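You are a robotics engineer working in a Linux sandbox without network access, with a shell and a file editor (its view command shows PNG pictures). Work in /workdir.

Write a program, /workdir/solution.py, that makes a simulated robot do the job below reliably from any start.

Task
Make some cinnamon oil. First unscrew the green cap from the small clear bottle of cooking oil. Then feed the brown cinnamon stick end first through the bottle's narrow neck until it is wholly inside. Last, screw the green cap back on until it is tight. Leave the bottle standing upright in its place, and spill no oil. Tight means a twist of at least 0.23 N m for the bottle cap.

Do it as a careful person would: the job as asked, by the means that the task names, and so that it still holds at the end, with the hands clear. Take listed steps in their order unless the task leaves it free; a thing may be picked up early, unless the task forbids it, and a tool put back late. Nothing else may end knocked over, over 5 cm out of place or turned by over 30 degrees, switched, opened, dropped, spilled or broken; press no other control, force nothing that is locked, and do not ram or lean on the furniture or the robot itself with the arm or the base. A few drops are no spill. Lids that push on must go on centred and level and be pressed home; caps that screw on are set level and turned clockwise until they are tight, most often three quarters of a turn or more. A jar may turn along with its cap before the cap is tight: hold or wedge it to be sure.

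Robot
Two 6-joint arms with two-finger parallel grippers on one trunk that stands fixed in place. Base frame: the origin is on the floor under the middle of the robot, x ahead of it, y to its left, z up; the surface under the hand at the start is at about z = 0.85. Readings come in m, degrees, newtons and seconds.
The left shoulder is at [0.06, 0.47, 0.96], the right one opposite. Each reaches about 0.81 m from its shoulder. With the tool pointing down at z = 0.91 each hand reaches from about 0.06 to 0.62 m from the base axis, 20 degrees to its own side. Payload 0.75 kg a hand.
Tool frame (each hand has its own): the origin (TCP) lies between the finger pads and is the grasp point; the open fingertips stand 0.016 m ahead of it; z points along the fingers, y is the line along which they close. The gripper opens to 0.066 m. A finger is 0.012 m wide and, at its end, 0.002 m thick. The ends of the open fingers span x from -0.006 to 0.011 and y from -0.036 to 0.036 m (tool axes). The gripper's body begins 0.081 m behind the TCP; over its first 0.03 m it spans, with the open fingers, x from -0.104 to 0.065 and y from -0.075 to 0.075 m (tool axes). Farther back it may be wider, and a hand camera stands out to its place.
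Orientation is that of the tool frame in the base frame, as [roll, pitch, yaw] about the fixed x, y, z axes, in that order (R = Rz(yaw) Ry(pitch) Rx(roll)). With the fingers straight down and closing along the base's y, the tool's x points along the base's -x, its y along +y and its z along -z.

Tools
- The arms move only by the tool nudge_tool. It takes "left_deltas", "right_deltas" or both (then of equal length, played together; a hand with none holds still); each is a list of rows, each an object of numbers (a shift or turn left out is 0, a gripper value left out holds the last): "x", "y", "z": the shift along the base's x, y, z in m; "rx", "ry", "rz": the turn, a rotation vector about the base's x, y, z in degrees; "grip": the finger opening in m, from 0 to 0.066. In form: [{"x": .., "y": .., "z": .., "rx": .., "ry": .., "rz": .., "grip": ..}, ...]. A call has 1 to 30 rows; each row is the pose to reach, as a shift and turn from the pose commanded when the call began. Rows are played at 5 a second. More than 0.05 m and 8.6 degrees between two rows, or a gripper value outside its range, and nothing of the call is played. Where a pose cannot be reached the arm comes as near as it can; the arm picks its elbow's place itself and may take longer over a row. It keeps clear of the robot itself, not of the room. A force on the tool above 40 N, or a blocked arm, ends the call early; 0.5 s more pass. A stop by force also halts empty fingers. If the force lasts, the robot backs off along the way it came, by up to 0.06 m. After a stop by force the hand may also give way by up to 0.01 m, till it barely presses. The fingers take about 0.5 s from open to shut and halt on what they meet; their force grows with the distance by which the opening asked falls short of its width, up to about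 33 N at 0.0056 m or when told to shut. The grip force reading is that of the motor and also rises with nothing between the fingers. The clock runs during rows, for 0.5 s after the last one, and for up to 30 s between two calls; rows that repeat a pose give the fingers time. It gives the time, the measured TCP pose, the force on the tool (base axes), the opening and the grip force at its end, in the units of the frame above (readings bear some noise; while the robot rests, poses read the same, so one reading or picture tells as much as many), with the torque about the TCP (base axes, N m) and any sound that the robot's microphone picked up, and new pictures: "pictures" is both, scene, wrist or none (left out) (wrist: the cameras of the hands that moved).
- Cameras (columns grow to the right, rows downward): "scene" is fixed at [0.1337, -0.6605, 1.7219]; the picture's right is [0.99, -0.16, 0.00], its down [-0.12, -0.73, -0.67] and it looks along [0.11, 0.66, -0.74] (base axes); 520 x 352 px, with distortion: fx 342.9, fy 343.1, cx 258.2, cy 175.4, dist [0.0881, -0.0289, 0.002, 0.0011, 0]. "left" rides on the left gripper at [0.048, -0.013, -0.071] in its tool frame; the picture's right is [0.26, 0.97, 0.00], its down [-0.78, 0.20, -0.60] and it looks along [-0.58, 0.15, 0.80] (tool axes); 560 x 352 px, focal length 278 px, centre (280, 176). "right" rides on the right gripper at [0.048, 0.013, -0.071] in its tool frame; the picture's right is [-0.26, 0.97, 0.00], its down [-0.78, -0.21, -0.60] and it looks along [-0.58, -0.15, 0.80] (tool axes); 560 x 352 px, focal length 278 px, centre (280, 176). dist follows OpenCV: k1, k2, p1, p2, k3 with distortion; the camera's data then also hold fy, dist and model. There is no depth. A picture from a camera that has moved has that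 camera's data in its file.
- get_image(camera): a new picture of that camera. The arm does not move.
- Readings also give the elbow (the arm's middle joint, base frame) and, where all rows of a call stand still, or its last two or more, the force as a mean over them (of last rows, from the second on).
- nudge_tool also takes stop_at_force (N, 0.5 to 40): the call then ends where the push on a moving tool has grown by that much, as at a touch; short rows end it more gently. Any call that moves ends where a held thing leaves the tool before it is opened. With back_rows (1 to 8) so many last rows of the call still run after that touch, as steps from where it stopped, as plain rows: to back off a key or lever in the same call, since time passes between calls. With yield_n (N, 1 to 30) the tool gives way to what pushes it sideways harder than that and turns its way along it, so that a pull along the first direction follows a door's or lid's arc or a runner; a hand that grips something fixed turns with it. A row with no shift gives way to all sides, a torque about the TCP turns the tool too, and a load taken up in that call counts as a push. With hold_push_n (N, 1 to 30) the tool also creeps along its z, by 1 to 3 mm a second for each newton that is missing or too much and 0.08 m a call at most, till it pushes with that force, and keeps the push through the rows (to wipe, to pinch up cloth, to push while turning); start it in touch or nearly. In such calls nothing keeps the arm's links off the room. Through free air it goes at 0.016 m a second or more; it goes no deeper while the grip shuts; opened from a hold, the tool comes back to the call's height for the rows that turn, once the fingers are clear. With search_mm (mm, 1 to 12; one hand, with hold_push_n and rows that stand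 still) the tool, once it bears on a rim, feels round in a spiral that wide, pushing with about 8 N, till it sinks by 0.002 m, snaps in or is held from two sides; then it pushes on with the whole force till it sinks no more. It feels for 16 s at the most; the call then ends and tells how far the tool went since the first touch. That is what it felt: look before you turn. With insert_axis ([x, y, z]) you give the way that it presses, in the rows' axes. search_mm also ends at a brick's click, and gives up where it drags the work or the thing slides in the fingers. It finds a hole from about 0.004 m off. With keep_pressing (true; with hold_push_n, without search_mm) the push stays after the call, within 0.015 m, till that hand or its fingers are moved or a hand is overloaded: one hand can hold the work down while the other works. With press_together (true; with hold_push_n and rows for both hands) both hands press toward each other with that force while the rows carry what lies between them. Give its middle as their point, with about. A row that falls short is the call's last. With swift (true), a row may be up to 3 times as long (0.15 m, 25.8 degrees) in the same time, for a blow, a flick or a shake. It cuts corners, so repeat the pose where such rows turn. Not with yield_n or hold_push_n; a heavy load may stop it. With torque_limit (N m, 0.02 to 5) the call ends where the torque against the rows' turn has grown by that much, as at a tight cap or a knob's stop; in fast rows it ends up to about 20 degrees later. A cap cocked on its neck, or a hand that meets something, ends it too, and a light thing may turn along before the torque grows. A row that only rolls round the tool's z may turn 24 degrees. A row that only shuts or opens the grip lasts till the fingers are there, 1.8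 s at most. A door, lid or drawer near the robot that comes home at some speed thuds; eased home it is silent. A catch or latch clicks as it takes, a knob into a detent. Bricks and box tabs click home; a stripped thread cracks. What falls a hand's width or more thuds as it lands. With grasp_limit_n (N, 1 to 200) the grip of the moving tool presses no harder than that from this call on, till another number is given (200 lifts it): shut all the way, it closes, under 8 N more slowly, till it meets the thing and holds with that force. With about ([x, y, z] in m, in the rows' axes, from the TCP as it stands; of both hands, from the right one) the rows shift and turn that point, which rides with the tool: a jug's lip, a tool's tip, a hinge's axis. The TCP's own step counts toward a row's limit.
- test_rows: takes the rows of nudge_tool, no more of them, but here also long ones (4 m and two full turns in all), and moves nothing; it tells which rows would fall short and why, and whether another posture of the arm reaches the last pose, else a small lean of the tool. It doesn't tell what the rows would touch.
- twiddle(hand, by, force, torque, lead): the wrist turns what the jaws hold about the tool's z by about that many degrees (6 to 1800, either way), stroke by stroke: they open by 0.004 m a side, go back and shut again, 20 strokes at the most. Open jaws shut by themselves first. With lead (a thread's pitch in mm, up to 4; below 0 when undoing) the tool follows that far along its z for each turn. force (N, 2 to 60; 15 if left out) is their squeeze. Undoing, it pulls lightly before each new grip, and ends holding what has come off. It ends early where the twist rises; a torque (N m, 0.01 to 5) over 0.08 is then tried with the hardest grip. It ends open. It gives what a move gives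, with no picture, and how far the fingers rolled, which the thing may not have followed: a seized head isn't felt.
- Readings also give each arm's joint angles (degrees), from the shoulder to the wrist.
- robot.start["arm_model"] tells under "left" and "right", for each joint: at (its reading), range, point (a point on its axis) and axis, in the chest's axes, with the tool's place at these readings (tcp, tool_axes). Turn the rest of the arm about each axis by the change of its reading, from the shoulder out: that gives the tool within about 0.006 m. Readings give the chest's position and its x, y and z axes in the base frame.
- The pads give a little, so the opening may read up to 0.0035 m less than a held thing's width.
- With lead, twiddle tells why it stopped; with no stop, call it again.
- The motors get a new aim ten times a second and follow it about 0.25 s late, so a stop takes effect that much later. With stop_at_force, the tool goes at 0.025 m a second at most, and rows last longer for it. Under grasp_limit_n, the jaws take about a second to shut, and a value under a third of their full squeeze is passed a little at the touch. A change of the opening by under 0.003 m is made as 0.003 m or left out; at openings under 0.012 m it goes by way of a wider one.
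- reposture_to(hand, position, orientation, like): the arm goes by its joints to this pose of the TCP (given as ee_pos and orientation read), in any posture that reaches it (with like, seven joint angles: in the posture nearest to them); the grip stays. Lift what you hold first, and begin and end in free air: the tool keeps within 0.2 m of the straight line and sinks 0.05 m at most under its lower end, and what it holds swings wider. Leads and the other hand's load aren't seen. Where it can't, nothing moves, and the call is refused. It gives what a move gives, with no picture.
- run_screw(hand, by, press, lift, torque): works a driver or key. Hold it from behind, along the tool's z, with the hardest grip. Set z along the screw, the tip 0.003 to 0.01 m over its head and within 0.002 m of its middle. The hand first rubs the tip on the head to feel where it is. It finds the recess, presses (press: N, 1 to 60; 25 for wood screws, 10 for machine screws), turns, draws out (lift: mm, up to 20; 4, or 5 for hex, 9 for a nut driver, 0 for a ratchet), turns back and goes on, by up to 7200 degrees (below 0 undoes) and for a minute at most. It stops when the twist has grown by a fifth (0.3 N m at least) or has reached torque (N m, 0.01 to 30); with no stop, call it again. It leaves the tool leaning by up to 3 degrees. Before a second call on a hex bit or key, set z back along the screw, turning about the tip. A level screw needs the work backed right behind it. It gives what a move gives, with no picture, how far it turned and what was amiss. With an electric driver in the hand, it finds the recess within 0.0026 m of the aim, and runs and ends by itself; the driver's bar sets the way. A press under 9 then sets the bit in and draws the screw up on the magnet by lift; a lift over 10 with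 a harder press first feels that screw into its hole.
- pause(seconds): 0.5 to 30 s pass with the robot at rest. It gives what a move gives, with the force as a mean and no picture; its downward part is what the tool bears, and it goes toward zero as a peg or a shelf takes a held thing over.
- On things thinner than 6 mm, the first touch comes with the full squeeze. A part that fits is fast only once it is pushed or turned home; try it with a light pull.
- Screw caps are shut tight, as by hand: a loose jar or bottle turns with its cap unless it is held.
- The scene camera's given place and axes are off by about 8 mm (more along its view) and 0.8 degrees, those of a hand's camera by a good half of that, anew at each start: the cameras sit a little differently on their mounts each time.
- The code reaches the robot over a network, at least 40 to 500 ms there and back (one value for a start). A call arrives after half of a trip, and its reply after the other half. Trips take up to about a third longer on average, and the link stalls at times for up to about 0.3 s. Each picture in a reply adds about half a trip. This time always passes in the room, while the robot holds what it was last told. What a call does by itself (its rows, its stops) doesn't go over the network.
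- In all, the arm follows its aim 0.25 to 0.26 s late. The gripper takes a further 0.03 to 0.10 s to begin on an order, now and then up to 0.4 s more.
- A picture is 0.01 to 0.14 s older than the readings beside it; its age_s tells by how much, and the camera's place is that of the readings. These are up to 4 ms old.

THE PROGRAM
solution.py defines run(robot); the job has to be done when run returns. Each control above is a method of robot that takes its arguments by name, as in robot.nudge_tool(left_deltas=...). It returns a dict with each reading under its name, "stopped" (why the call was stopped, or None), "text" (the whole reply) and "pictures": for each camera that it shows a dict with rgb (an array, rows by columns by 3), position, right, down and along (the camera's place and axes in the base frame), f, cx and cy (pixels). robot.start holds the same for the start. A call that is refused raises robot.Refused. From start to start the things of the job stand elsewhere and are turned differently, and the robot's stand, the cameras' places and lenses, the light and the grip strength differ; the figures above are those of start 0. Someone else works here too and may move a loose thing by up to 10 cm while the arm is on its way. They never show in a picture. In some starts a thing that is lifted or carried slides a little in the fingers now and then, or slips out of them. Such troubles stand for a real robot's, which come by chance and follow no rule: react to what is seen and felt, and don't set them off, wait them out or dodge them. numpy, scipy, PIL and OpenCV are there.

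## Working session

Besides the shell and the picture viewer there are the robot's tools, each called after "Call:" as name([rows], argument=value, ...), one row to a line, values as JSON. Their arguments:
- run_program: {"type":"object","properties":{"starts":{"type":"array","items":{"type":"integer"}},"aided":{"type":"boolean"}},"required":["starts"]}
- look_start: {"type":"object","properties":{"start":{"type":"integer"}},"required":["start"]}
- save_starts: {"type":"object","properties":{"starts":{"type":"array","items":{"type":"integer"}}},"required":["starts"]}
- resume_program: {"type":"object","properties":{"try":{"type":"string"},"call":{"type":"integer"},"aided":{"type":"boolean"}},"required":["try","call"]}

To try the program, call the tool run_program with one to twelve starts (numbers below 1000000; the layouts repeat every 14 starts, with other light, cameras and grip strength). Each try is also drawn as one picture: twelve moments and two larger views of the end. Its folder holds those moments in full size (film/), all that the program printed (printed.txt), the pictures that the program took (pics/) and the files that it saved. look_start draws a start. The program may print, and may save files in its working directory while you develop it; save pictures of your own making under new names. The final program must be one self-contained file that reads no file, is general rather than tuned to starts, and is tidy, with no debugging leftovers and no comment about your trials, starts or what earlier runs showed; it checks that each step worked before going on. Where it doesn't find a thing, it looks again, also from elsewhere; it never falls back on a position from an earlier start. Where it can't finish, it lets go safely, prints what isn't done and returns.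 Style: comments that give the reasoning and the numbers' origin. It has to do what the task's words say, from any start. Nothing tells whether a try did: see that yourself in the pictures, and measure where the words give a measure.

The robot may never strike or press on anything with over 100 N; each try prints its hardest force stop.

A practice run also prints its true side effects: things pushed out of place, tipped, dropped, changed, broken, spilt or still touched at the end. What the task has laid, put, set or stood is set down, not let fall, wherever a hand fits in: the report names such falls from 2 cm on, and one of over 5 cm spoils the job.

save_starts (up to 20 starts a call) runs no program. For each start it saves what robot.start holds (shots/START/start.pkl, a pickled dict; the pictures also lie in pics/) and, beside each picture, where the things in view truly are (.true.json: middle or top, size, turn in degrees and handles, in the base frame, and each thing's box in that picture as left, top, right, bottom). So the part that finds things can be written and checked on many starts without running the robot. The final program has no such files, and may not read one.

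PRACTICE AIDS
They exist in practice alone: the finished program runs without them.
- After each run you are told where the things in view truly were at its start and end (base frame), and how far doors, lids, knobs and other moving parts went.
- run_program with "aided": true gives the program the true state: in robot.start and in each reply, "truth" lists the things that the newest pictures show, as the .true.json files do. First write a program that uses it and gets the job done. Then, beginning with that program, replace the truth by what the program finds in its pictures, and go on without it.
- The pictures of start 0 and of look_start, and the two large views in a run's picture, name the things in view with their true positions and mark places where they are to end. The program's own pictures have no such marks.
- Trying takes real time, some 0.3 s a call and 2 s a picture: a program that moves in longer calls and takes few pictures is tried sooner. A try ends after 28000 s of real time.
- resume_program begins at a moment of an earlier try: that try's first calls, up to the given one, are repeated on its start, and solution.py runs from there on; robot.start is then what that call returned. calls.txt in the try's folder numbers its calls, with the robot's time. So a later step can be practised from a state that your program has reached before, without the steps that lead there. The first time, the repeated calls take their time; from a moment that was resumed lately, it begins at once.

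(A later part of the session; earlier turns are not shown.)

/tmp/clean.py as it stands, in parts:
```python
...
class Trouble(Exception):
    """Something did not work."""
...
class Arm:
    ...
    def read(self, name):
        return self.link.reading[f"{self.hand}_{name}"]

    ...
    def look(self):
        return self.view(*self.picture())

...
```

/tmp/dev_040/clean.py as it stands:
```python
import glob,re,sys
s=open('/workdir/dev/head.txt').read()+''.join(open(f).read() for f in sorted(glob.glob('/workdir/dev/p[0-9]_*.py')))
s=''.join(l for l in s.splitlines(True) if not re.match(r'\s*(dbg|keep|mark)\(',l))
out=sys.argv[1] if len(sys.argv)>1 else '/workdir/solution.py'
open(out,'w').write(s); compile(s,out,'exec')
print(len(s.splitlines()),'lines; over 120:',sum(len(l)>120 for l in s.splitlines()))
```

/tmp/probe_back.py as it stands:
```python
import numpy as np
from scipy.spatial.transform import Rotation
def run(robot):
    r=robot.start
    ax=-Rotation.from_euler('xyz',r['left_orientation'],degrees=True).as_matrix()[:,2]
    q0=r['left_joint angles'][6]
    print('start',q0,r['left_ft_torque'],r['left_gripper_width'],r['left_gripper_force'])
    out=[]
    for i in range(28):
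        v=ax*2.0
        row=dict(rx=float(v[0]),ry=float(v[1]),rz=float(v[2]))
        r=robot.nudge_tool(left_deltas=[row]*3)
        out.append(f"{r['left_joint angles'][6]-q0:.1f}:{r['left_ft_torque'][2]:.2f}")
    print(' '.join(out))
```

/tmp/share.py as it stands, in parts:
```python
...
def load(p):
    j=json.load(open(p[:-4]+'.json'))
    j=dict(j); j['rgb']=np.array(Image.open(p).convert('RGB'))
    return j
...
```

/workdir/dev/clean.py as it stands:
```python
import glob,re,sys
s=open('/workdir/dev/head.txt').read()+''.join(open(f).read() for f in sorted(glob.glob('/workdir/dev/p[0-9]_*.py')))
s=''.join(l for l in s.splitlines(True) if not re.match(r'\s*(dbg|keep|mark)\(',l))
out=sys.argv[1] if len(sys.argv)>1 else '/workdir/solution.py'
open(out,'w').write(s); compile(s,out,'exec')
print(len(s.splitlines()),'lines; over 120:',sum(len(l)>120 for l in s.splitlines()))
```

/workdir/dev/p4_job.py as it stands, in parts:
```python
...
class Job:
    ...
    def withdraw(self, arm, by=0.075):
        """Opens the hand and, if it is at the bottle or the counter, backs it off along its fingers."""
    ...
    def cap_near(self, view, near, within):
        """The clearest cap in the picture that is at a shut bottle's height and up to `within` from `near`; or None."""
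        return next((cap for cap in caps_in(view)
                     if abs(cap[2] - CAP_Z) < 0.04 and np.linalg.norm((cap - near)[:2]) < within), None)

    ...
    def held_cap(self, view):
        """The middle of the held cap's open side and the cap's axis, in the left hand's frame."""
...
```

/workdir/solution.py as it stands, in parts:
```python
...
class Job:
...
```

Call:
resume_program(try="040_start102", call=155)

```text
start 102: the program ran to its end; ended at 331 s after 28 calls; force stops 0; side effects: oil is still touched; oil/cap is still touched; picture: runs/042_start102/film.png
truly, at the start (base frame, m): cooking oil bottle middle [0.336, 0.114, 0.939], turned 50.0 degrees; cinnamon stick middle [0.466, -0.178, 0.856], turned 178.0 degrees; saucepan lid middle [0.55, 0.617, 0.965], turned 90.0 degrees; bottle cap middle [0.336, 0.114, 1.023], turned 50.0 degrees; saucepan middle [0.55, 0.7, 0.899], turned 90.0 degrees; teaspoon middle [0.59, -0.64, 0.857], turned 90.0 degrees
truly, at the end (base frame, m): cooking oil bottle middle [0.332, 0.115, 0.939], turned 50.0 degrees; bottle cap middle [0.331, 0.115, 1.024], turned 174.0 degrees; bottle cap middle [0.56, 0.08, 0.961], turned 0.0 degrees; chilli sauce bottle middle [0.56, 0.08, 0.908], turned 0.0 degrees; bud vase middle [0.683, 0.3, 0.917], turned 0.0 degrees; dahlia middle [0.71, 0.288, 0.952], turned -1.0 degrees
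start -98.5 [-0.09, -0.04, 0.44] 0.0304 32.4
0.2:-0.02 0.6:-0.39 2.1:-0.51 4.1:-0.43 6.2:-0.41 8.4:-0.35 10.9:-0.34 12.9:-0.29 15.0:-0.24 17.4:-0.21 19.3:-0.14 21.3:-0.12 23.8:-0.07 25.8:-0.07 27.8:-0.03 29.5:-0.10 31.9:-0.05 33.8:-0.09 35.9:-0.03 38.1:-0.05 39.8:-0.05 42.0:-0.07 44.1:-0.05 45.9:-0.10 47.8:-0.06 50.4:-0.08 52.2:-0.06 53.8:-0.11
```

Call:
resume_program(try="040_start102", call=48)

```text
start 102: the program ran to its end; ended at 125 s after 28 calls; force stops 0; side effects: oil is still touched; oil/cap is still touched; picture: runs/043_start102/film.png
truly, at the start (base frame, m): cooking oil bottle middle [0.336, 0.114, 0.939], turned 50.0 degrees; cinnamon stick middle [0.466, -0.178, 0.856], turned 178.0 degrees; saucepan lid middle [0.55, 0.617, 0.965], turned 90.0 degrees; bottle cap middle [0.336, 0.114, 1.023], turned 50.0 degrees; saucepan middle [0.55, 0.7, 0.899], turned 90.0 degrees; teaspoon middle [0.59, -0.64, 0.857], turned 90.0 degrees
truly, at the end (base frame, m): cooking oil bottle middle [0.334, 0.115, 0.941], turned 50.0 degrees; cinnamon stick middle [0.466, -0.178, 0.856], turned 178.0 degrees; bottle cap middle [0.333, 0.114, 1.026], turned 106.0 degrees; bottle cap middle [0.56, 0.08, 0.961], turned 0.0 degrees; chilli sauce bottle middle [0.56, 0.08, 0.908], turned 0.0 degrees; bud vase middle [0.683, 0.3, 0.917], turned 0.0 degrees; dahlia middle [0.71, 0.288, 0.952], turned -1.0 degrees
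start -168.0 [-0.02, -0.15, -0.04] 0.0304 32.4
0.3:-0.51 2.0:-0.52 4.4:-0.49 5.8:-0.50 8.3:-0.46 10.4:-0.43 12.5:-0.37 14.6:-0.34 17.0:-0.30 19.1:-0.27 21.3:-0.24 23.5:-0.17 25.7:-0.13 27.8:-0.09 29.8:-0.03 32.0:-0.05 33.8:-0.08 36.2:-0.03 38.0:-0.03 40.1:-0.04 42.3:-0.06 43.9:-0.05 46.1:-0.07 47.9:-0.10 50.1:-0.08 52.0:-0.12 54.3:-0.07 56.2:-0.05
```

Call:
resume_program(try="040_start106", call=196)

```text
start 106: the program ran to its end; ended at 423 s after 28 calls; force stops 0; side effects: oil is still touched; oil/cap is still touched; picture: runs/044_start106/film.png
truly, at the start (base frame, m): cooking oil bottle middle [0.423, 0.092, 0.939], turned -46.0 degrees; cinnamon stick middle [0.326, -0.064, 0.856], turned 37.0 degrees; saucepan lid middle [0.5, 0.667, 0.965], turned 90.0 degrees; teaspoon middle [0.54, -0.59, 0.857], turned 90.0 degrees; saucepan middle [0.5, 0.75, 0.899], turned 90.0 degrees; bottle cap middle [0.423, 0.092, 1.023], turned -46.0 degrees; dahlia middle [0.66, 0.338, 0.952], turned -1.0 degrees; bud vase middle [0.633, 0.35, 0.917], turned 0.0 degrees
truly, at the end (base frame, m): cooking oil bottle middle [0.32, 0.123, 0.939], turned -36.0 degrees; bottle cap middle [0.32, 0.124, 1.024], turned 86.0 degrees; bottle cap middle [0.579, 0.13, 0.961], turned 0.0 degrees; chilli sauce bottle middle [0.579, 0.13, 0.908], turned 0.0 degrees; bud vase middle [0.633, 0.35, 0.917], turned 0.0 degrees; dahlia middle [0.66, 0.338, 0.952], turned -1.0 degrees; ceramic pot middle [0.703, -0.065, 0.902], turned 80.0 degrees
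start -98.4 [0.01, -0.04, 0.47] 0.0299 32.7
0.2:0.10 0.7:-0.39 2.2:-0.54 4.4:-0.46 6.2:-0.43 8.5:-0.38 10.7:-0.34 12.7:-0.32 15.2:-0.21 17.2:-0.23 19.4:-0.19 21.9:-0.13 23.9:-0.10 26.2:-0.08 28.0:-0.07 30.1:-0.09 32.3:-0.01 33.9:-0.09 36.1:-0.07 38.1:-0.07 40.4:-0.06 42.1:-0.04 44.2:-0.07 46.3:-0.10 48.3:-0.08 50.1:-0.08 52.0:-0.05 54.4:-0.08
```

Call:
resume_program(try="040_start109", call=186)

```text
start 109: the program ran to its end; ended at 368 s after 28 calls; force stops 0; side effects: oil was pushed out of place; oil is still touched; oil/cap is still touched; picture: runs/045_start109/film.png
truly, at the start (base frame, m): cooking oil bottle middle [0.462, 0.034, 0.939], turned 21.0 degrees; cinnamon stick middle [0.429, -0.101, 0.856], turned -97.0 degrees; saucepan lid middle [0.5, 0.717, 0.965], turned 90.0 degrees; teaspoon middle [0.54, -0.54, 0.857], turned 90.0 degrees; dahlia middle [0.66, 0.388, 0.952], turned -1.0 degrees; saucepan middle [0.5, 0.8, 0.899], turned 90.0 degrees; bud vase middle [0.633, 0.4, 0.917], turned 0.0 degrees
truly, at the end (base frame, m): cooking oil bottle middle [0.328, 0.125, 0.939], turned 35.0 degrees; bottle cap middle [0.328, 0.125, 1.024], turned 158.0 degrees; bottle cap middle [0.65, 0.18, 0.961], turned 0.0 degrees; chilli sauce bottle middle [0.65, 0.18, 0.908], turned 0.0 degrees; ceramic pot middle [0.703, -0.015, 0.902], turned 80.0 degrees; bud vase middle [0.633, 0.4, 0.917], turned 0.0 degrees; dahlia middle [0.66, 0.388, 0.952], turned -1.0 degrees
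start -98.0 [-0.13, -0.26, 0.5] 0.0297 33.2
0.2:0.08 0.5:-0.31 1.7:-0.51 4.4:-0.48 6.3:-0.43 8.9:-0.32 10.4:-0.37 12.6:-0.31 14.9:-0.27 17.4:-0.22 19.5:-0.17 21.6:-0.11 23.8:-0.13 26.0:-0.09 27.9:-0.08 29.7:-0.10 31.8:-0.09 33.9:-0.11 35.7:-0.02 38.0:-0.12 39.6:-0.05 41.8:-0.09 44.0:-0.07 45.7:-0.04 48.1:-0.11 49.8:-0.10 51.7:-0.08 54.0:-0.08
```

```bash
cd /workdir; cp solution.py /tmp/probe_back.py; cp /tmp/solution_v1.py solution.py; wc -l solution.py
```

```text
1570 solution.py
```

```bash
cd /workdir; grep -n "def held_cap" -A 48 dev/p4_job.py; cat dev/tail.py; cat dev/sum.py | head -40; cat runs/039_start76/printed.txt | head -40
```

```text
378:    def held_cap(self, view):
379-        """The middle of the held cap's open side and the cap's axis, in the left hand's frame."""
380-        p, R = self.left.pose()
381-        for deeper in (0, 0.005, 0.01):     # it may have slid towards the fingertips
382-            cap, axis, share = fit_cap(view, p + R @ [0, 0, self.cap_depth + deeper], -R[:, 2])
383-            if share > 0.7:
384-                self.cap_depth = (cap - p) @ R[:, 2]
385-                dbg("held cap", mm(R.T @ (cap - p)), np.degrees(axis @ R)[:2].round(1), round(share, 2))
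386-                return (cap - CAP_H / 2 * axis - p) @ R, axis @ R
387-        raise Trouble("the cap is not seen in the left hand")
388-
389-    def set_cap_on(self):
390-        """Sets the cap level on the neck and lets it go. It has about 1 mm of play there, so the hand's camera
391-        steers it by the ring till it hovers close over the mouth. The bottle is left free to centre itself."""
392-        arm = self.left
393-        upright = self.over_bottle(0.065, SPIN)
394-        hover = 0.012
395-        for _ in range(24):
396-            view = arm.look()
397-            p, R = arm.pose()
398-            rim, axis = self.held_cap(view)
399-            ring = find_ring(view, self.bottle, 0.012, play=1e-4, least=0.3)    # the cap hides half of it
400-            if ring is None:
401-                arm.move(self.bottle + 0.065 * UP, upright, 0.005)
402-                raise Trouble("the open neck is not seen under the cap")
403-            self.bottle, mouth = at_height(ring, CAP_Z), at_height(ring, MOUTH_Z)
404-            # Glints on the cap can feign a tilt of up to 7 degrees; only a greater one is real.
405-            level = swing(upright @ axis, UP) @ upright if angle(axis, -UP) > 8 else upright
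406-            gap = p + R @ rim - mouth
407-            dbg("gap", mm(gap), truth())
408-            if np.linalg.norm(gap[:2]) < 0.0007 and gap[2] < 0.0055:
409-                # Try it 5 mm deep. On the rim it would stay behind, or tilt in the fingers.
410-                arm.glide(mouth - 0.005 * UP - level @ rim, level, step=0.003)
411-                rim, axis = self.held_cap(arm.look())
412-                p, R = arm.pose()
413-                dbg("tried", mm(p + R @ rim - mouth), angle(R @ axis, UP), truth())
414-                if (p + R @ rim)[2] < MOUTH_Z - 0.0025 and angle(R @ axis, UP) < 9:
415-                    arm.glide(mouth - 0.011 * UP - level @ rim, level, step=0.003)
416-                    dbg("seated", mm(arm.pose()[0] + R @ rim - mouth), truth())
417-                    self.shut = True
418-                    self.withdraw(arm, 0.04)
419-                    return
420-                arm.glide(at_height(p + R @ rim, MOUTH_Z + 0.008) - R @ rim, R, step=0.004)
421-            else:
422-                arm.glide(mouth + hover * UP - level @ rim, level, step=0.008, free=True)
423-                hover = 0.004
424-        raise Trouble("the cap does not go over the neck")
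425-
426-    def find_cap(self):

import pickle as _pk, builtins as _bi, traceback as _tb, copy as _cp
_LOG=[]; _NOW=[0.]; _CALLS=[0]; _TRUTH=[None]; _MARKS={}
def mm(v): return None if v is None else np.round(np.asarray(v)*1e3,1)
def truth():
    t=_TRUTH[0] or []
    return ' '.join('%s(%d,%d,%d y%d t%d)'%(x['name'][:3],*np.round(np.array(x['centre'])*1e3),x['yaw'],x['tilt']) for x in t if ('cinn' in x['name'] or 'cooking' in x['name'] or (x['name']=='bottle cap' and abs(x['size'][0]-.032)<.0011 and abs(x['size'][2]-.016)<.0011)))
class _Spy:
    def __init__(s,r): s._r=r; s.start=r.start; s.Refused=r.Refused; _LOG.append(('start',{},dict(r.start)))
    def __getattr__(s,n):
        f=getattr(s._r,n)
        def g(**kw):
            _CALLS[0]+=1
            r=f(**kw); _LOG.append((n,kw,dict(r))); _NOW[0]=r.get('t',_NOW[0]); _TRUTH[0]=r.get('truth',_TRUTH[0])
            if r.get('stopped'): dbg('STOPPED',n,r['stopped'][:150])
            for l in r.get('text','').split('\n'):
                if l.startswith(('sound','heard','micro')): dbg('SOUND',l)
            return r
        return g
_OUT=open('dbg.txt','w')
def dbg(*a):
    np.set_printoptions(suppress=True,linewidth=200,precision=4,legacy='1.25')
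    _bi.print('[%d %.0fs]'%(len(_LOG)-1,_NOW[0]),*a,file=_OUT,flush=True)
def keep(tag,**kw): _LOG.append(('keep',dict(kw,tag=tag),{}))
def mark(job,name):
    dbg('=====',name,'call',_CALLS[0])
    strip=lambda o:_cp.deepcopy({k:v for k,v in o.__dict__.items() if k not in('link','left','right','first_scene')})
    _MARKS[name]=dict(job=strip(job),left=strip(job.left),right=strip(job.right),calls=_CALLS[0],start=job.link.robot.start)
_run=run
def _resume(robot):
    run_,name=RESUME[:2]; m=_pk.load(open(f'/workdir/runs/{run_}/marks.pkl','rb'))[name]
    now=robot.start; robot.start=m['start']; job=Job(robot); job.link.reading=now; _CALLS[0]=m['calls']
    job.__dict__.update(m['job']); job.left.__dict__.update(m['left']); job.right.__dict__.update(m["right"])
    for n in RESUME[2:]:
        mark(job,n); (getattr(job,n) if hasattr(job,n) else lambda: globals()[n](job))()
def run(robot):
    try: (_resume if 'RESUME' in globals() else _run)(_Spy(robot))
    except Exception as e: dbg(_tb.format_exc()); _bi.print('FAIL',repr(e))
    finally: _pk.dump(_LOG,open('log.pkl','wb')); _pk.dump(_MARKS,open('marks.pkl','wb'))
_view=Arm.view
def _v(s,pic,q):
    v=_view(s,pic,q); p,R=s.pose(q); keep('view',hand=s.hand,origin=v.origin,axes=v.axes,q=q,p=p,R=R,pic=pic,zero=s.zero.copy(),opening=s.opening(),t=_NOW[0]); return v
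Arm.view=_v
_play=Arm.play
def _p(s,aims,*a,**k):
    q0=s.joints(); a0=s.aim.copy(); r=_play(s,aims,*a,**k); keep('aim',hand=s.hand,q0=q0,a0=a0,aims=np.array(aims),q=s.joints(),t=_NOW[0],opening=s.opening()); return r
Arm.play=_p
import sys,glob,re
for d in sorted(glob.glob(f'/workdir/runs/{sys.argv[1]}_*'),key=lambda d:int(d.split('start')[-1])):
    t=open(d+'/dbg.txt').read(); out=[d.split('/')[-1]]
    z=[float(m.split()[2]) for m in re.findall(r'held cap \[([^]]*)\]',t)]
    out+=['capz %.0f n%d'%(max(z),len(z))] if z else []
    st=[float(m) for m in re.findall(r'stage (\S+)',t)]
    out+=['slides %d minlike %.2f maxbad %.2f'%(sum(x<.4 for x in st),min([x for x in st if x>=.4]+[1]),max([x for x in st if x<.4]+[0]))]
    tl=[int(m) for m in re.findall(r'coo\([^)]* t(\d+)\)',t)]
    out+=['tilt %d'%max(tl)] if tl else []
    out+=['set '+','.join(re.findall(r'set down.*coo\(-?\d+,-?\d+,(\d+)',t))]
    out+=['tried %d'%len(re.findall('tried',t))]
    out+=['in '+m for m in re.findall(r'inside (\S+ \S+)',t)]
    out+=['T'+m[0].split(',')[-1]+' '+m[1] for m in re.findall(r'tight \[([^]]*)\] (\d+)',t)]
    out+=re.findall(r'(?:TROUBLE|SOUND|Trouble:|Error:)(.{0,60})',t)
    print(*out)
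Done: the stick is in the oil, the cap is tight and the bottle stands in its place.
```

```bash
cd /workdir; python3 - <<'E'
import re
p='dev/p4_job.py'; s=open(p).read()
s=s.replace('''    def held_cap(self, view):
        """The middle of the held cap's open side and the cap's axis, in the left hand's frame."""''','''    def held_cap(self, view, least=0.7):
        """The middle of the held cap's open side and the cap's axis, in the left hand's frame.
        At least the share `least` of its outline has to show."""''')
s=s.replace('''            if share > 0.7:
                self.cap_depth''','''            if share > least:
                self.cap_depth''')
s=s.replace('''                rim, axis = self.held_cap(arm.look())
''','''                rim, axis = self.held_cap(arm.look(), 0.6)      # here its rim runs into the green ring
''')
s=s.replace('''                    self.shut = True
                    self.withdraw(arm, 0.04)
                    return
''','''                    self.withdraw(arm, 0.04)
                    self.shut = self.cap_near(arm.look(), self.bottle, 0.02) is not None
                    if not self.shut:
                        raise Trouble("the cap has not stayed on the neck")
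                    return
''')
open(p,'w').write(s)
E
python3 dev/clean.py /tmp/solution_v2.py; diff /tmp/solution_v1.py /tmp/solution_v2.py
cat > /tmp/moved.py <<'E'
import glob,pickle,sys,numpy as np
from multiprocessing import Pool
def one(d):
    try: L=pickle.load(open(d+'/log.pkl','rb'))
    except Exception: return None
    last={}; out=[]; held=False
    for n,kw,r in L:
        if not r: continue
        if r.get('right_gripper_force',0)>5 and r.get('right_gripper_width',1)<0.058 or False: 
            w=r['right_gripper_width']
            last['done_'+('coo' if w>0.04 else 'cin')]=1
        for x in r.get('truth') or []:
            k=x['name'][:3]
            if k in('coo','cin') and 'done_'+k not in last:
                c=np.array(x['centre'])
                if k in last and np.linalg.norm(c-last[k])>0.008: out.append((k,round(r.get('t',0)),(c-last[k]).round(3).tolist()))
                last[k]=c
    return d,out
if __name__=='__main__':
    ds=sorted(glob.glob('runs/039_*')+glob.glob('runs/02[0-9]_*')+glob.glob('runs/03[0-8]_*'))
    with Pool(4) as P:
        n=0
        for r in P.imap(one,ds):
            if r: 
                n+=1
                if r[1]: print(r)
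        print(n)
E
timeout 500 python3 /tmp/moved.py
```

```text
1573 lines; over 120: 0
1203,1204c1203,1205
<     def held_cap(self, view):
<         """The middle of the held cap's open side and the cap's axis, in the left hand's frame."""
---
>     def held_cap(self, view, least=0.7):
>         """The middle of the held cap's open side and the cap's axis, in the left hand's frame.
>         At least the share `least` of its outline has to show."""
1208c1209
<             if share > 0.7:
---
>             if share > least:
1234c1235
<                 rim, axis = self.held_cap(arm.look())
---
>                 rim, axis = self.held_cap(arm.look(), 0.6)      # here its rim runs into the green ring
1238d1238
<                     self.shut = True
1239a1240,1242
>                     self.shut = self.cap_near(arm.look(), self.bottle, 0.02) is not None
>                     if not self.shut:
>                         raise Trouble("the cap has not stayed on the neck")
('runs/020_start3', [('cin', 114, [0.05, -0.019, 0.0])])
('runs/020_start7', [('cin', 112, [0.004, 0.051, 0.0])])
('runs/021_start19', [('cin', 111, [-0.048, -0.036, 0.0]), ('cin', 112, [-0.007, -0.005, 0.0])])
('runs/023_start12', [('cin', 156, [-0.021, -0.011, 0.0]), ('cin', 157, [-0.027, -0.015, 0.0])])
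('runs/023_start17', [('cin', 150, [0.003, 0.082, 0.0])])
('runs/023_start25', [('cin', 154, [-0.02, -0.02, 0.0]), ('cin', 155, [-0.035, -0.034, 0.0])])
('runs/024_start29', [('cin', 158, [-0.08, 0.033, 0.0])])
('runs/024_start37', [('cin', 160, [-0.044, 0.023, 0.0]), ('cin', 160, [-0.035, 0.019, 0.0])])
('runs/029_start40', [('cin', 263, [-0.082, 0.008, 0.0])])
('runs/029_start41', [('cin', 165, [-0.084, 0.019, 0.0])])
('runs/029_start42', [('cin', 164, [0.023, -0.002, 0.0]), ('cin', 165, [0.077, -0.005, 0.0])])
('runs/029_start46', [('cin', 112, [0.096, 0.001, 0.0])])
('runs/029_start47', [('cin', 145, [0.042, 0.041, 0.0])])
('runs/031_start39', [('cin', 200, [-0.009, 0.059, 0.0])])
('runs/032_start39', [('cin', 229, [-0.017, 0.047, 0.0]), ('cin', 230, [-0.008, 0.026, 0.0])])
('runs/032_start48', [('cin', 178, [-0.007, 0.073, 0.0])])
('runs/034_start30', [('cin', 278, [0.071, -0.038, 0.0])])
('runs/034_start57', [('cin', 216, [-0.05, 0.052, 0.0])])
('runs/034_start62', [('cin', 197, [0.044, -0.009, 0.0]), ('cin', 198, [0.008, -0.002, 0.0])])
('runs/035_start39', [('cin', 215, [0.003, -0.05, 0.0])])
('runs/039_start77', [('cin', 159, [-0.019, 0.055, 0.0]), ('cin', 160, [-0.004, 0.012, 0.0])])
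('runs/039_start79', [('cin', 223, [-0.045, 0.003, 0.0]), ('cin', 224, [-0.027, 0.001, 0.0])])
147
```

```bash
cd /workdir; cp /tmp/solution_v2.py solution.py; cat >> solution.py <<'E'

import sys as _sys
_cn=Job.cap_near; _n=[0]
def _f(self,view,near,within):
    r=_cn(self,view,near,within)
    if _sys._getframe(1).f_code.co_name=='set_cap_on' and not _n[0]:
        _n[0]=1; print('look after release gave',r,'bottle',self.bottle); return None
    return r
Job.cap_near=_f
E
```

```text
(no output)
```

Call:
run_program(starts=[88,89,90,91], aided=true)

```text
start 88: the program ran to its end; ended at 327 s after 176 calls; force stops 0; side effects: none; picture: runs/046_start88/film.png
truly, at the start (base frame, m): cooking oil bottle middle [0.336, 0.114, 0.939], turned 50.0 degrees; cinnamon stick middle [0.466, -0.178, 0.856], turned 178.0 degrees; saucepan lid middle [0.55, 0.617, 0.965], turned 90.0 degrees; bottle cap middle [0.336, 0.114, 1.023], turned 50.0 degrees; saucepan middle [0.55, 0.7, 0.899], turned 90.0 degrees; teaspoon middle [0.59, -0.64, 0.857], turned 90.0 degrees
truly, at the end (base frame, m): cooking oil bottle middle [0.336, 0.107, 0.939], turned 50.0 degrees; saucepan lid middle [0.55, 0.617, 0.965], turned 90.0 degrees; bottle cap middle [0.336, 0.107, 1.024], turned 130.0 degrees; saucepan middle [0.55, 0.7, 0.899], turned 90.0 degrees; teaspoon middle [0.59, -0.64, 0.857], turned 90.0 degrees
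look after release gave [0.33162806 0.10593093 1.02720999] bottle [0.33110429 0.11068622 1.023     ]
Setback in screwing the cap on: the cap has not stayed on the neck.
The cap turned 270 degrees and took a twist of 0.46 N m.
Done: the stick is in the oil, the cap is tight and the bottle stands in its place.

start 89: the program ran to its end; ended at 381 s after 219 calls; force stops 0; side effects: none; picture: runs/046_start89/film.png
truly, at the start (base frame, m): cooking oil bottle middle [0.412, 0.045, 0.939], turned 116.0 degrees; cinnamon stick middle [0.524, -0.243, 0.856], turned 115.0 degrees; saucepan lid middle [0.55, 0.517, 0.965], turned 90.0 degrees; saucepan middle [0.55, 0.6, 0.899], turned 90.0 degrees
truly, at the end (base frame, m): cooking oil bottle middle [0.412, 0.046, 0.939], turned 117.0 degrees; saucepan lid middle [0.55, 0.517, 0.965], turned 90.0 degrees; saucepan middle [0.55, 0.6, 0.899], turned 90.0 degrees
look after release gave [0.33123615 0.12353075 1.02575928] bottle [0.33137247 0.12368851 1.023     ]
Setback in screwing the cap on: the cap has not stayed on the neck.
The cap turned 288 degrees and took a twist of 0.51 N m.
Done: the stick is in the oil, the cap is tight and the bottle stands in its place.

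start 90: the program ran to its end; ended at 463 s after 275 calls; force stops 0; side effects: none; picture: runs/046_start90/film.png
truly, at the start (base frame, m): cooking oil bottle middle [0.309, 0.001, 0.939], turned 167.0 degrees; cinnamon stick middle [0.397, -0.06, 0.856], turned 0.0 degrees; saucepan lid middle [0.5, 0.717, 0.965], turned 90.0 degrees; teaspoon middle [0.54, -0.54, 0.857], turned 90.0 degrees; bottle cap middle [0.517, 0.18, 0.961], turned 0.0 degrees; dahlia middle [0.66, 0.388, 0.952], turned -1.0 degrees; bud vase middle [0.633, 0.4, 0.917], turned 0.0 degrees; saucepan middle [0.5, 0.8, 0.899], turned 90.0 degrees
truly, at the end (base frame, m): cooking oil bottle middle [0.309, 0.0, 0.939], turned 172.0 degrees; teaspoon middle [0.54, -0.54, 0.857], turned 90.0 degrees; bottle cap middle [0.517, 0.18, 0.961], turned 0.0 degrees
look after release gave [0.33947382 0.11634829 1.02758725] bottle [0.33669539 0.1216692  1.023     ]
Setback in screwing the cap on: the cap has not stayed on the neck.
The cap turned 273 degrees and took a twist of 0.77 N m.
Done: the stick is in the oil, the cap is tight and the bottle stands in its place.

start 91: the program ran to its end; ended at 379 s after 223 calls; force stops 0; side effects: none; picture: runs/046_start91/film.png
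truly, at the start (base frame, m): cooking oil bottle middle [0.37, -0.008, 0.939], turned -98.0 degrees; cinnamon stick middle [0.464, -0.282, 0.856], turned -11.0 degrees; bottle cap middle [0.37, -0.008, 1.023], turned -98.0 degrees; saucepan lid middle [0.5, 0.667, 0.965], turned 90.0 degrees; saucepan middle [0.5, 0.75, 0.899], turned 90.0 degrees; dahlia middle [0.66, 0.338, 0.952], turned -1.0 degrees; bud vase middle [0.633, 0.35, 0.917], turned 0.0 degrees
truly, at the end (base frame, m): cooking oil bottle middle [0.368, -0.012, 0.939], turned -93.0 degrees; bottle cap middle [0.368, -0.012, 1.024], turned -27.0 degrees; saucepan lid middle [0.5, 0.667, 0.965], turned 90.0 degrees
look after release gave [0.33123976 0.12047969 1.02657456] bottle [0.32885585 0.12323479 1.023     ]
Setback in screwing the cap on: the cap has not stayed on the neck.
The cap turned 266 degrees and took a twist of 0.46 N m.
Done: the stick is in the oil, the cap is tight and the bottle stands in its place.
```

```bash
cd /workdir; cp /tmp/solution_v2.py solution.py; wc -l solution.py
```

```text
1573 solution.py
```

Call:
run_program(starts=[2002,2003,2004,2005,2006,2007,2008,2009,2010,2011,2012,2013])

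```text
start 2002: the program ran to its end; ended at 372 s after 201 calls; force stops 0; side effects: none; picture: runs/047_start2002/film.png
truly, at the start (base frame, m): cooking oil bottle middle [0.305, 0.061, 0.939], turned -155.0 degrees; cinnamon stick middle [0.459, -0.028, 0.856], turned 14.0 degrees; bottle cap middle [0.305, 0.061, 1.023], turned -155.0 degrees; teaspoon middle [0.54, -0.54, 0.857], turned 90.0 degrees; bottle cap middle [0.569, 0.18, 0.961], turned 0.0 degrees
truly, at the end (base frame, m): cooking oil bottle middle [0.307, 0.064, 0.939], turned -153.0 degrees; bottle cap middle [0.307, 0.064, 1.023], turned -89.0 degrees; teaspoon middle [0.54, -0.54, 0.857], turned 90.0 degrees; bottle cap middle [0.569, 0.18, 0.961], turned 0.0 degrees
The cap turned 271 degrees and took a twist of 0.54 N m.
Done: the stick is in the oil, the cap is tight and the bottle stands in its place.

start 2003: the program ran to its end; ended at 408 s after 222 calls; force stops 0; side effects: none; picture: runs/047_start2003/film.png
truly, at the start (base frame, m): cooking oil bottle middle [0.497, 0.099, 0.939], turned 145.0 degrees; cinnamon stick middle [0.477, -0.046, 0.856], turned 45.0 degrees; saucepan lid middle [0.5, 0.617, 0.965], turned 90.0 degrees; saucepan middle [0.5, 0.7, 0.899], turned 90.0 degrees; teaspoon middle [0.54, -0.64, 0.857], turned 90.0 degrees; bottle cap middle [0.497, 0.099, 1.023], turned 145.0 degrees; dahlia middle [0.66, 0.288, 0.952], turned -1.0 degrees
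truly, at the end (base frame, m): cooking oil bottle middle [0.498, 0.098, 0.939], turned 146.0 degrees; teaspoon middle [0.54, -0.64, 0.857], turned 90.0 degrees; bottle cap middle [0.498, 0.098, 1.023], turned -149.0 degrees
The cap turned 274 degrees and took a twist of 0.50 N m.
Done: the stick is in the oil, the cap is tight and the bottle stands in its place.

start 2004: the program ran to its end; ended at 393 s after 233 calls; force stops 0; side effects: none; picture: runs/047_start2004/film.png
truly, at the start (base frame, m): cooking oil bottle middle [0.498, -0.001, 0.939], turned -175.0 degrees; cinnamon stick middle [0.454, -0.162, 0.856], turned 49.0 degrees; saucepan lid middle [0.55, 0.717, 0.965], turned 90.0 degrees; teaspoon middle [0.59, -0.54, 0.857], turned 90.0 degrees
truly, at the end (base frame, m): cooking oil bottle middle [0.498, -0.001, 0.939], turned -174.0 degrees; teaspoon middle [0.59, -0.54, 0.857], turned 90.0 degrees
The cap turned 267 degrees and took a twist of 0.46 N m.
Done: the stick is in the oil, the cap is tight and the bottle stands in its place.

start 2005: the program ran to its end; ended at 425 s after 209 calls; force stops 0; side effects: none; picture: runs/047_start2005/film.png
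truly, at the start (base frame, m): cooking oil bottle middle [0.397, 0.108, 0.939], turned 91.0 degrees; cinnamon stick middle [0.398, -0.294, 0.856], turned 40.0 degrees; saucepan lid middle [0.5, 0.617, 0.965], turned 90.0 degrees; saucepan middle [0.5, 0.7, 0.899], turned 90.0 degrees; bottle cap middle [0.397, 0.108, 1.023], turned 91.0 degrees; teaspoon middle [0.54, -0.64, 0.857], turned 90.0 degrees
truly, at the end (base frame, m): cooking oil bottle middle [0.397, 0.108, 0.939], turned 93.0 degrees; saucepan lid middle [0.5, 0.617, 0.965], turned 90.0 degrees; saucepan middle [0.5, 0.7, 0.899], turned 90.0 degrees; bottle cap middle [0.397, 0.108, 1.023], turned 152.0 degrees; teaspoon middle [0.54, -0.64, 0.857], turned 90.0 degrees
The cap turned 273 degrees and took a twist of 0.65 N m.
Done: the stick is in the oil, the cap is tight and the bottle stands in its place.

start 2006: the program ran to its end; ended at 305 s after 177 calls; force stops 0; side effects: none; picture: runs/047_start2006/film.png
truly, at the start (base frame, m): cooking oil bottle middle [0.336, 0.114, 0.939], turned 50.0 degrees; cinnamon stick middle [0.466, -0.178, 0.856], turned 178.0 degrees; bottle cap middle [0.336, 0.114, 1.023], turned 50.0 degrees; bottle cap middle [0.56, 0.08, 0.961], turned 0.0 degrees; teaspoon middle [0.59, -0.64, 0.857], turned 90.0 degrees
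truly, at the end (base frame, m): cooking oil bottle middle [0.333, 0.111, 0.939], turned 47.0 degrees; bottle cap middle [0.333, 0.111, 1.023], turned 98.0 degrees; bottle cap middle [0.56, 0.08, 0.961], turned 0.0 degrees; teaspoon middle [0.59, -0.64, 0.857], turned 90.0 degrees
The cap turned 287 degrees and took a twist of 0.57 N m.
Done: the stick is in the oil, the cap is tight and the bottle stands in its place.

start 2007: the program ran to its end; ended at 459 s after 227 calls; force stops 0; side effects: none; picture: runs/047_start2007/film.png
truly, at the start (base frame, m): cooking oil bottle middle [0.412, 0.045, 0.939], turned 116.0 degrees; cinnamon stick middle [0.524, -0.243, 0.856], turned 115.0 degrees; saucepan lid middle [0.55, 0.517, 0.965], turned 90.0 degrees; saucepan middle [0.55, 0.6, 0.899], turned 90.0 degrees
truly, at the end (base frame, m): cooking oil bottle middle [0.414, 0.045, 0.939], turned 118.0 degrees; saucepan lid middle [0.55, 0.517, 0.965], turned 90.0 degrees; saucepan middle [0.55, 0.6, 0.899], turned 90.0 degrees
The cap turned 273 degrees and took a twist of 0.63 N m.
Done: the stick is in the oil, the cap is tight and the bottle stands in its place.

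start 2008: the program ran to its end; ended at 499 s after 272 calls; force stops 0; side effects: none; picture: runs/047_start2008/film.png
truly, at the start (base frame, m): cooking oil bottle middle [0.309, 0.001, 0.939], turned 167.0 degrees; cinnamon stick middle [0.397, -0.06, 0.856], turned 0.0 degrees; saucepan lid middle [0.5, 0.717, 0.965], turned 90.0 degrees; teaspoon middle [0.54, -0.54, 0.857], turned 90.0 degrees; dahlia middle [0.66, 0.388, 0.952], turned -1.0 degrees; bud vase middle [0.633, 0.4, 0.917], turned 0.0 degrees; saucepan middle [0.5, 0.8, 0.899], turned 90.0 degrees
truly, at the end (base frame, m): cooking oil bottle middle [0.309, 0.002, 0.939], turned 168.0 degrees; teaspoon middle [0.54, -0.54, 0.857], turned 90.0 degrees
Setback in putting the cinnamon stick in: stopped (right hand): the held thing left the tool; the commanded pose is now the measured one.
The cap turned 266 degrees and took a twist of 0.45 N m.
Done: the stick is in the oil, the cap is tight and the bottle stands in its place.

start 2009: the program ran to its end; ended at 483 s after 289 calls; force stops 0; side effects: none; picture: runs/047_start2009/film.png
truly, at the start (base frame, m): cooking oil bottle middle [0.37, -0.008, 0.939], turned -98.0 degrees; cinnamon stick middle [0.464, -0.282, 0.856], turned -11.0 degrees; saucepan lid middle [0.5, 0.667, 0.965], turned 90.0 degrees; teaspoon middle [0.54, -0.59, 0.857], turned 90.0 degrees; saucepan middle [0.5, 0.75, 0.899], turned 90.0 degrees; dahlia middle [0.66, 0.338, 0.952], turned -1.0 degrees; bud vase middle [0.633, 0.35, 0.917], turned 0.0 degrees
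truly, at the end (base frame, m): cooking oil bottle middle [0.369, 0.0, 0.939], turned -90.0 degrees; teaspoon middle [0.54, -0.59, 0.857], turned 90.0 degrees
Setback in screwing the cap on: the cap has not stayed on the neck.
The cap turned 275 degrees and took a twist of 0.59 N m.
Done: the stick is in the oil, the cap is tight and the bottle stands in its place.

start 2010: the program ran to its end; ended at 372 s after 220 calls; force stops 0; side effects: none; picture: runs/047_start2010/film.png
truly, at the start (base frame, m): cooking oil bottle middle [0.423, 0.092, 0.939], turned -46.0 degrees; cinnamon stick middle [0.326, -0.064, 0.856], turned 37.0 degrees; saucepan lid middle [0.5, 0.667, 0.965], turned 90.0 degrees; teaspoon middle [0.54, -0.59, 0.857], turned 90.0 degrees; saucepan middle [0.5, 0.75, 0.899], turned 90.0 degrees; bottle cap middle [0.423, 0.092, 1.023], turned -46.0 degrees; dahlia middle [0.66, 0.338, 0.952], turned -1.0 degrees; bud vase middle [0.633, 0.35, 0.917], turned 0.0 degrees
truly, at the end (base frame, m): cooking oil bottle middle [0.422, 0.092, 0.939], turned -44.0 degrees; saucepan lid middle [0.5, 0.667, 0.965], turned 90.0 degrees; teaspoon middle [0.54, -0.59, 0.857], turned 90.0 degrees; saucepan middle [0.5, 0.75, 0.899], turned 90.0 degrees; bottle cap middle [0.422, 0.092, 1.023], turned 21.0 degrees; dahlia middle [0.66, 0.338, 0.952], turned -1.0 degrees; bud vase middle [0.633, 0.35, 0.917], turned 0.0 degrees
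The cap turned 273 degrees and took a twist of 0.76 N m.
Done: the stick is in the oil, the cap is tight and the bottle stands in its place.

start 2011: the program ran to its end; ended at 390 s after 229 calls; force stops 0; side effects: none; picture: runs/047_start2011/film.png
truly, at the start (base frame, m): cooking oil bottle middle [0.268, -0.03, 0.939], turned -31.0 degrees; cinnamon stick middle [0.455, -0.054, 0.856], turned 5.0 degrees; saucepan lid middle [0.5, 0.667, 0.965], turned 90.0 degrees; teaspoon middle [0.54, -0.59, 0.857], turned 90.0 degrees; saucepan middle [0.5, 0.75, 0.899], turned 90.0 degrees; dahlia middle [0.66, 0.338, 0.952], turned -1.0 degrees; bud vase middle [0.633, 0.35, 0.917], turned 0.0 degrees
truly, at the end (base frame, m): cooking oil bottle middle [0.269, -0.029, 0.939], turned -33.0 degrees; saucepan lid middle [0.5, 0.667, 0.965], turned 90.0 degrees; teaspoon middle [0.54, -0.59, 0.857], turned 90.0 degrees; saucepan middle [0.5, 0.75, 0.899], turned 90.0 degrees; bud vase middle [0.633, 0.35, 0.917], turned 0.0 degrees
The cap turned 273 degrees and took a twist of 0.61 N m.
Done: the stick is in the oil, the cap is tight and the bottle stands in its place.

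start 2012: the program ran to its end; ended at 465 s after 259 calls; force stops 0; side effects: none; picture: runs/047_start2012/film.png
truly, at the start (base frame, m): cooking oil bottle middle [0.324, 0.022, 0.939], turned 177.0 degrees; cinnamon stick middle [0.255, -0.14, 0.856], turned -81.0 degrees; saucepan lid middle [0.5, 0.717, 0.965], turned 90.0 degrees; teaspoon middle [0.54, -0.54, 0.857], turned 90.0 degrees; bottle cap middle [0.517, 0.18, 0.961], turned 0.0 degrees; dahlia middle [0.66, 0.388, 0.952], turned -1.0 degrees; saucepan middle [0.5, 0.8, 0.899], turned 90.0 degrees; bud vase middle [0.633, 0.4, 0.917], turned 0.0 degrees; chilli sauce bottle middle [0.517, 0.18, 0.908], turned 0.0 degrees
truly, at the end (base frame, m): cooking oil bottle middle [0.325, 0.024, 0.939], turned 177.0 degrees; teaspoon middle [0.54, -0.54, 0.857], turned 90.0 degrees; bottle cap middle [0.517, 0.18, 0.961], turned 0.0 degrees
The cap turned 273 degrees and took a twist of 0.65 N m.
Done: the stick is in the oil, the cap is tight and the bottle stands in its place.

start 2013: the program ran to its end; ended at 428 s after 258 calls; force stops 0; side effects: none; picture: runs/047_start2013/film.png
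truly, at the start (base frame, m): cooking oil bottle middle [0.462, 0.034, 0.939], turned 21.0 degrees; cinnamon stick middle [0.429, -0.101, 0.856], turned -97.0 degrees; saucepan lid middle [0.5, 0.717, 0.965], turned 90.0 degrees; teaspoon middle [0.54, -0.54, 0.857], turned 90.0 degrees; dahlia middle [0.66, 0.388, 0.952], turned -1.0 degrees; saucepan middle [0.5, 0.8, 0.899], turned 90.0 degrees; bud vase middle [0.633, 0.4, 0.917], turned 0.0 degrees
truly, at the end (base frame, m): cooking oil bottle middle [0.463, 0.034, 0.939], turned 41.0 degrees; saucepan lid middle [0.5, 0.717, 0.965], turned 90.0 degrees; teaspoon middle [0.54, -0.54, 0.857], turned 90.0 degrees; dahlia middle [0.66, 0.388, 0.952], turned -1.0 degrees; saucepan middle [0.5, 0.8, 0.899], turned 90.0 degrees; bud vase middle [0.633, 0.4, 0.917], turned 0.0 degrees
The cap turned 273 degrees and took a twist of 0.73 N m.
Done: the stick is in the oil, the cap is tight and the bottle stands in its place.
```

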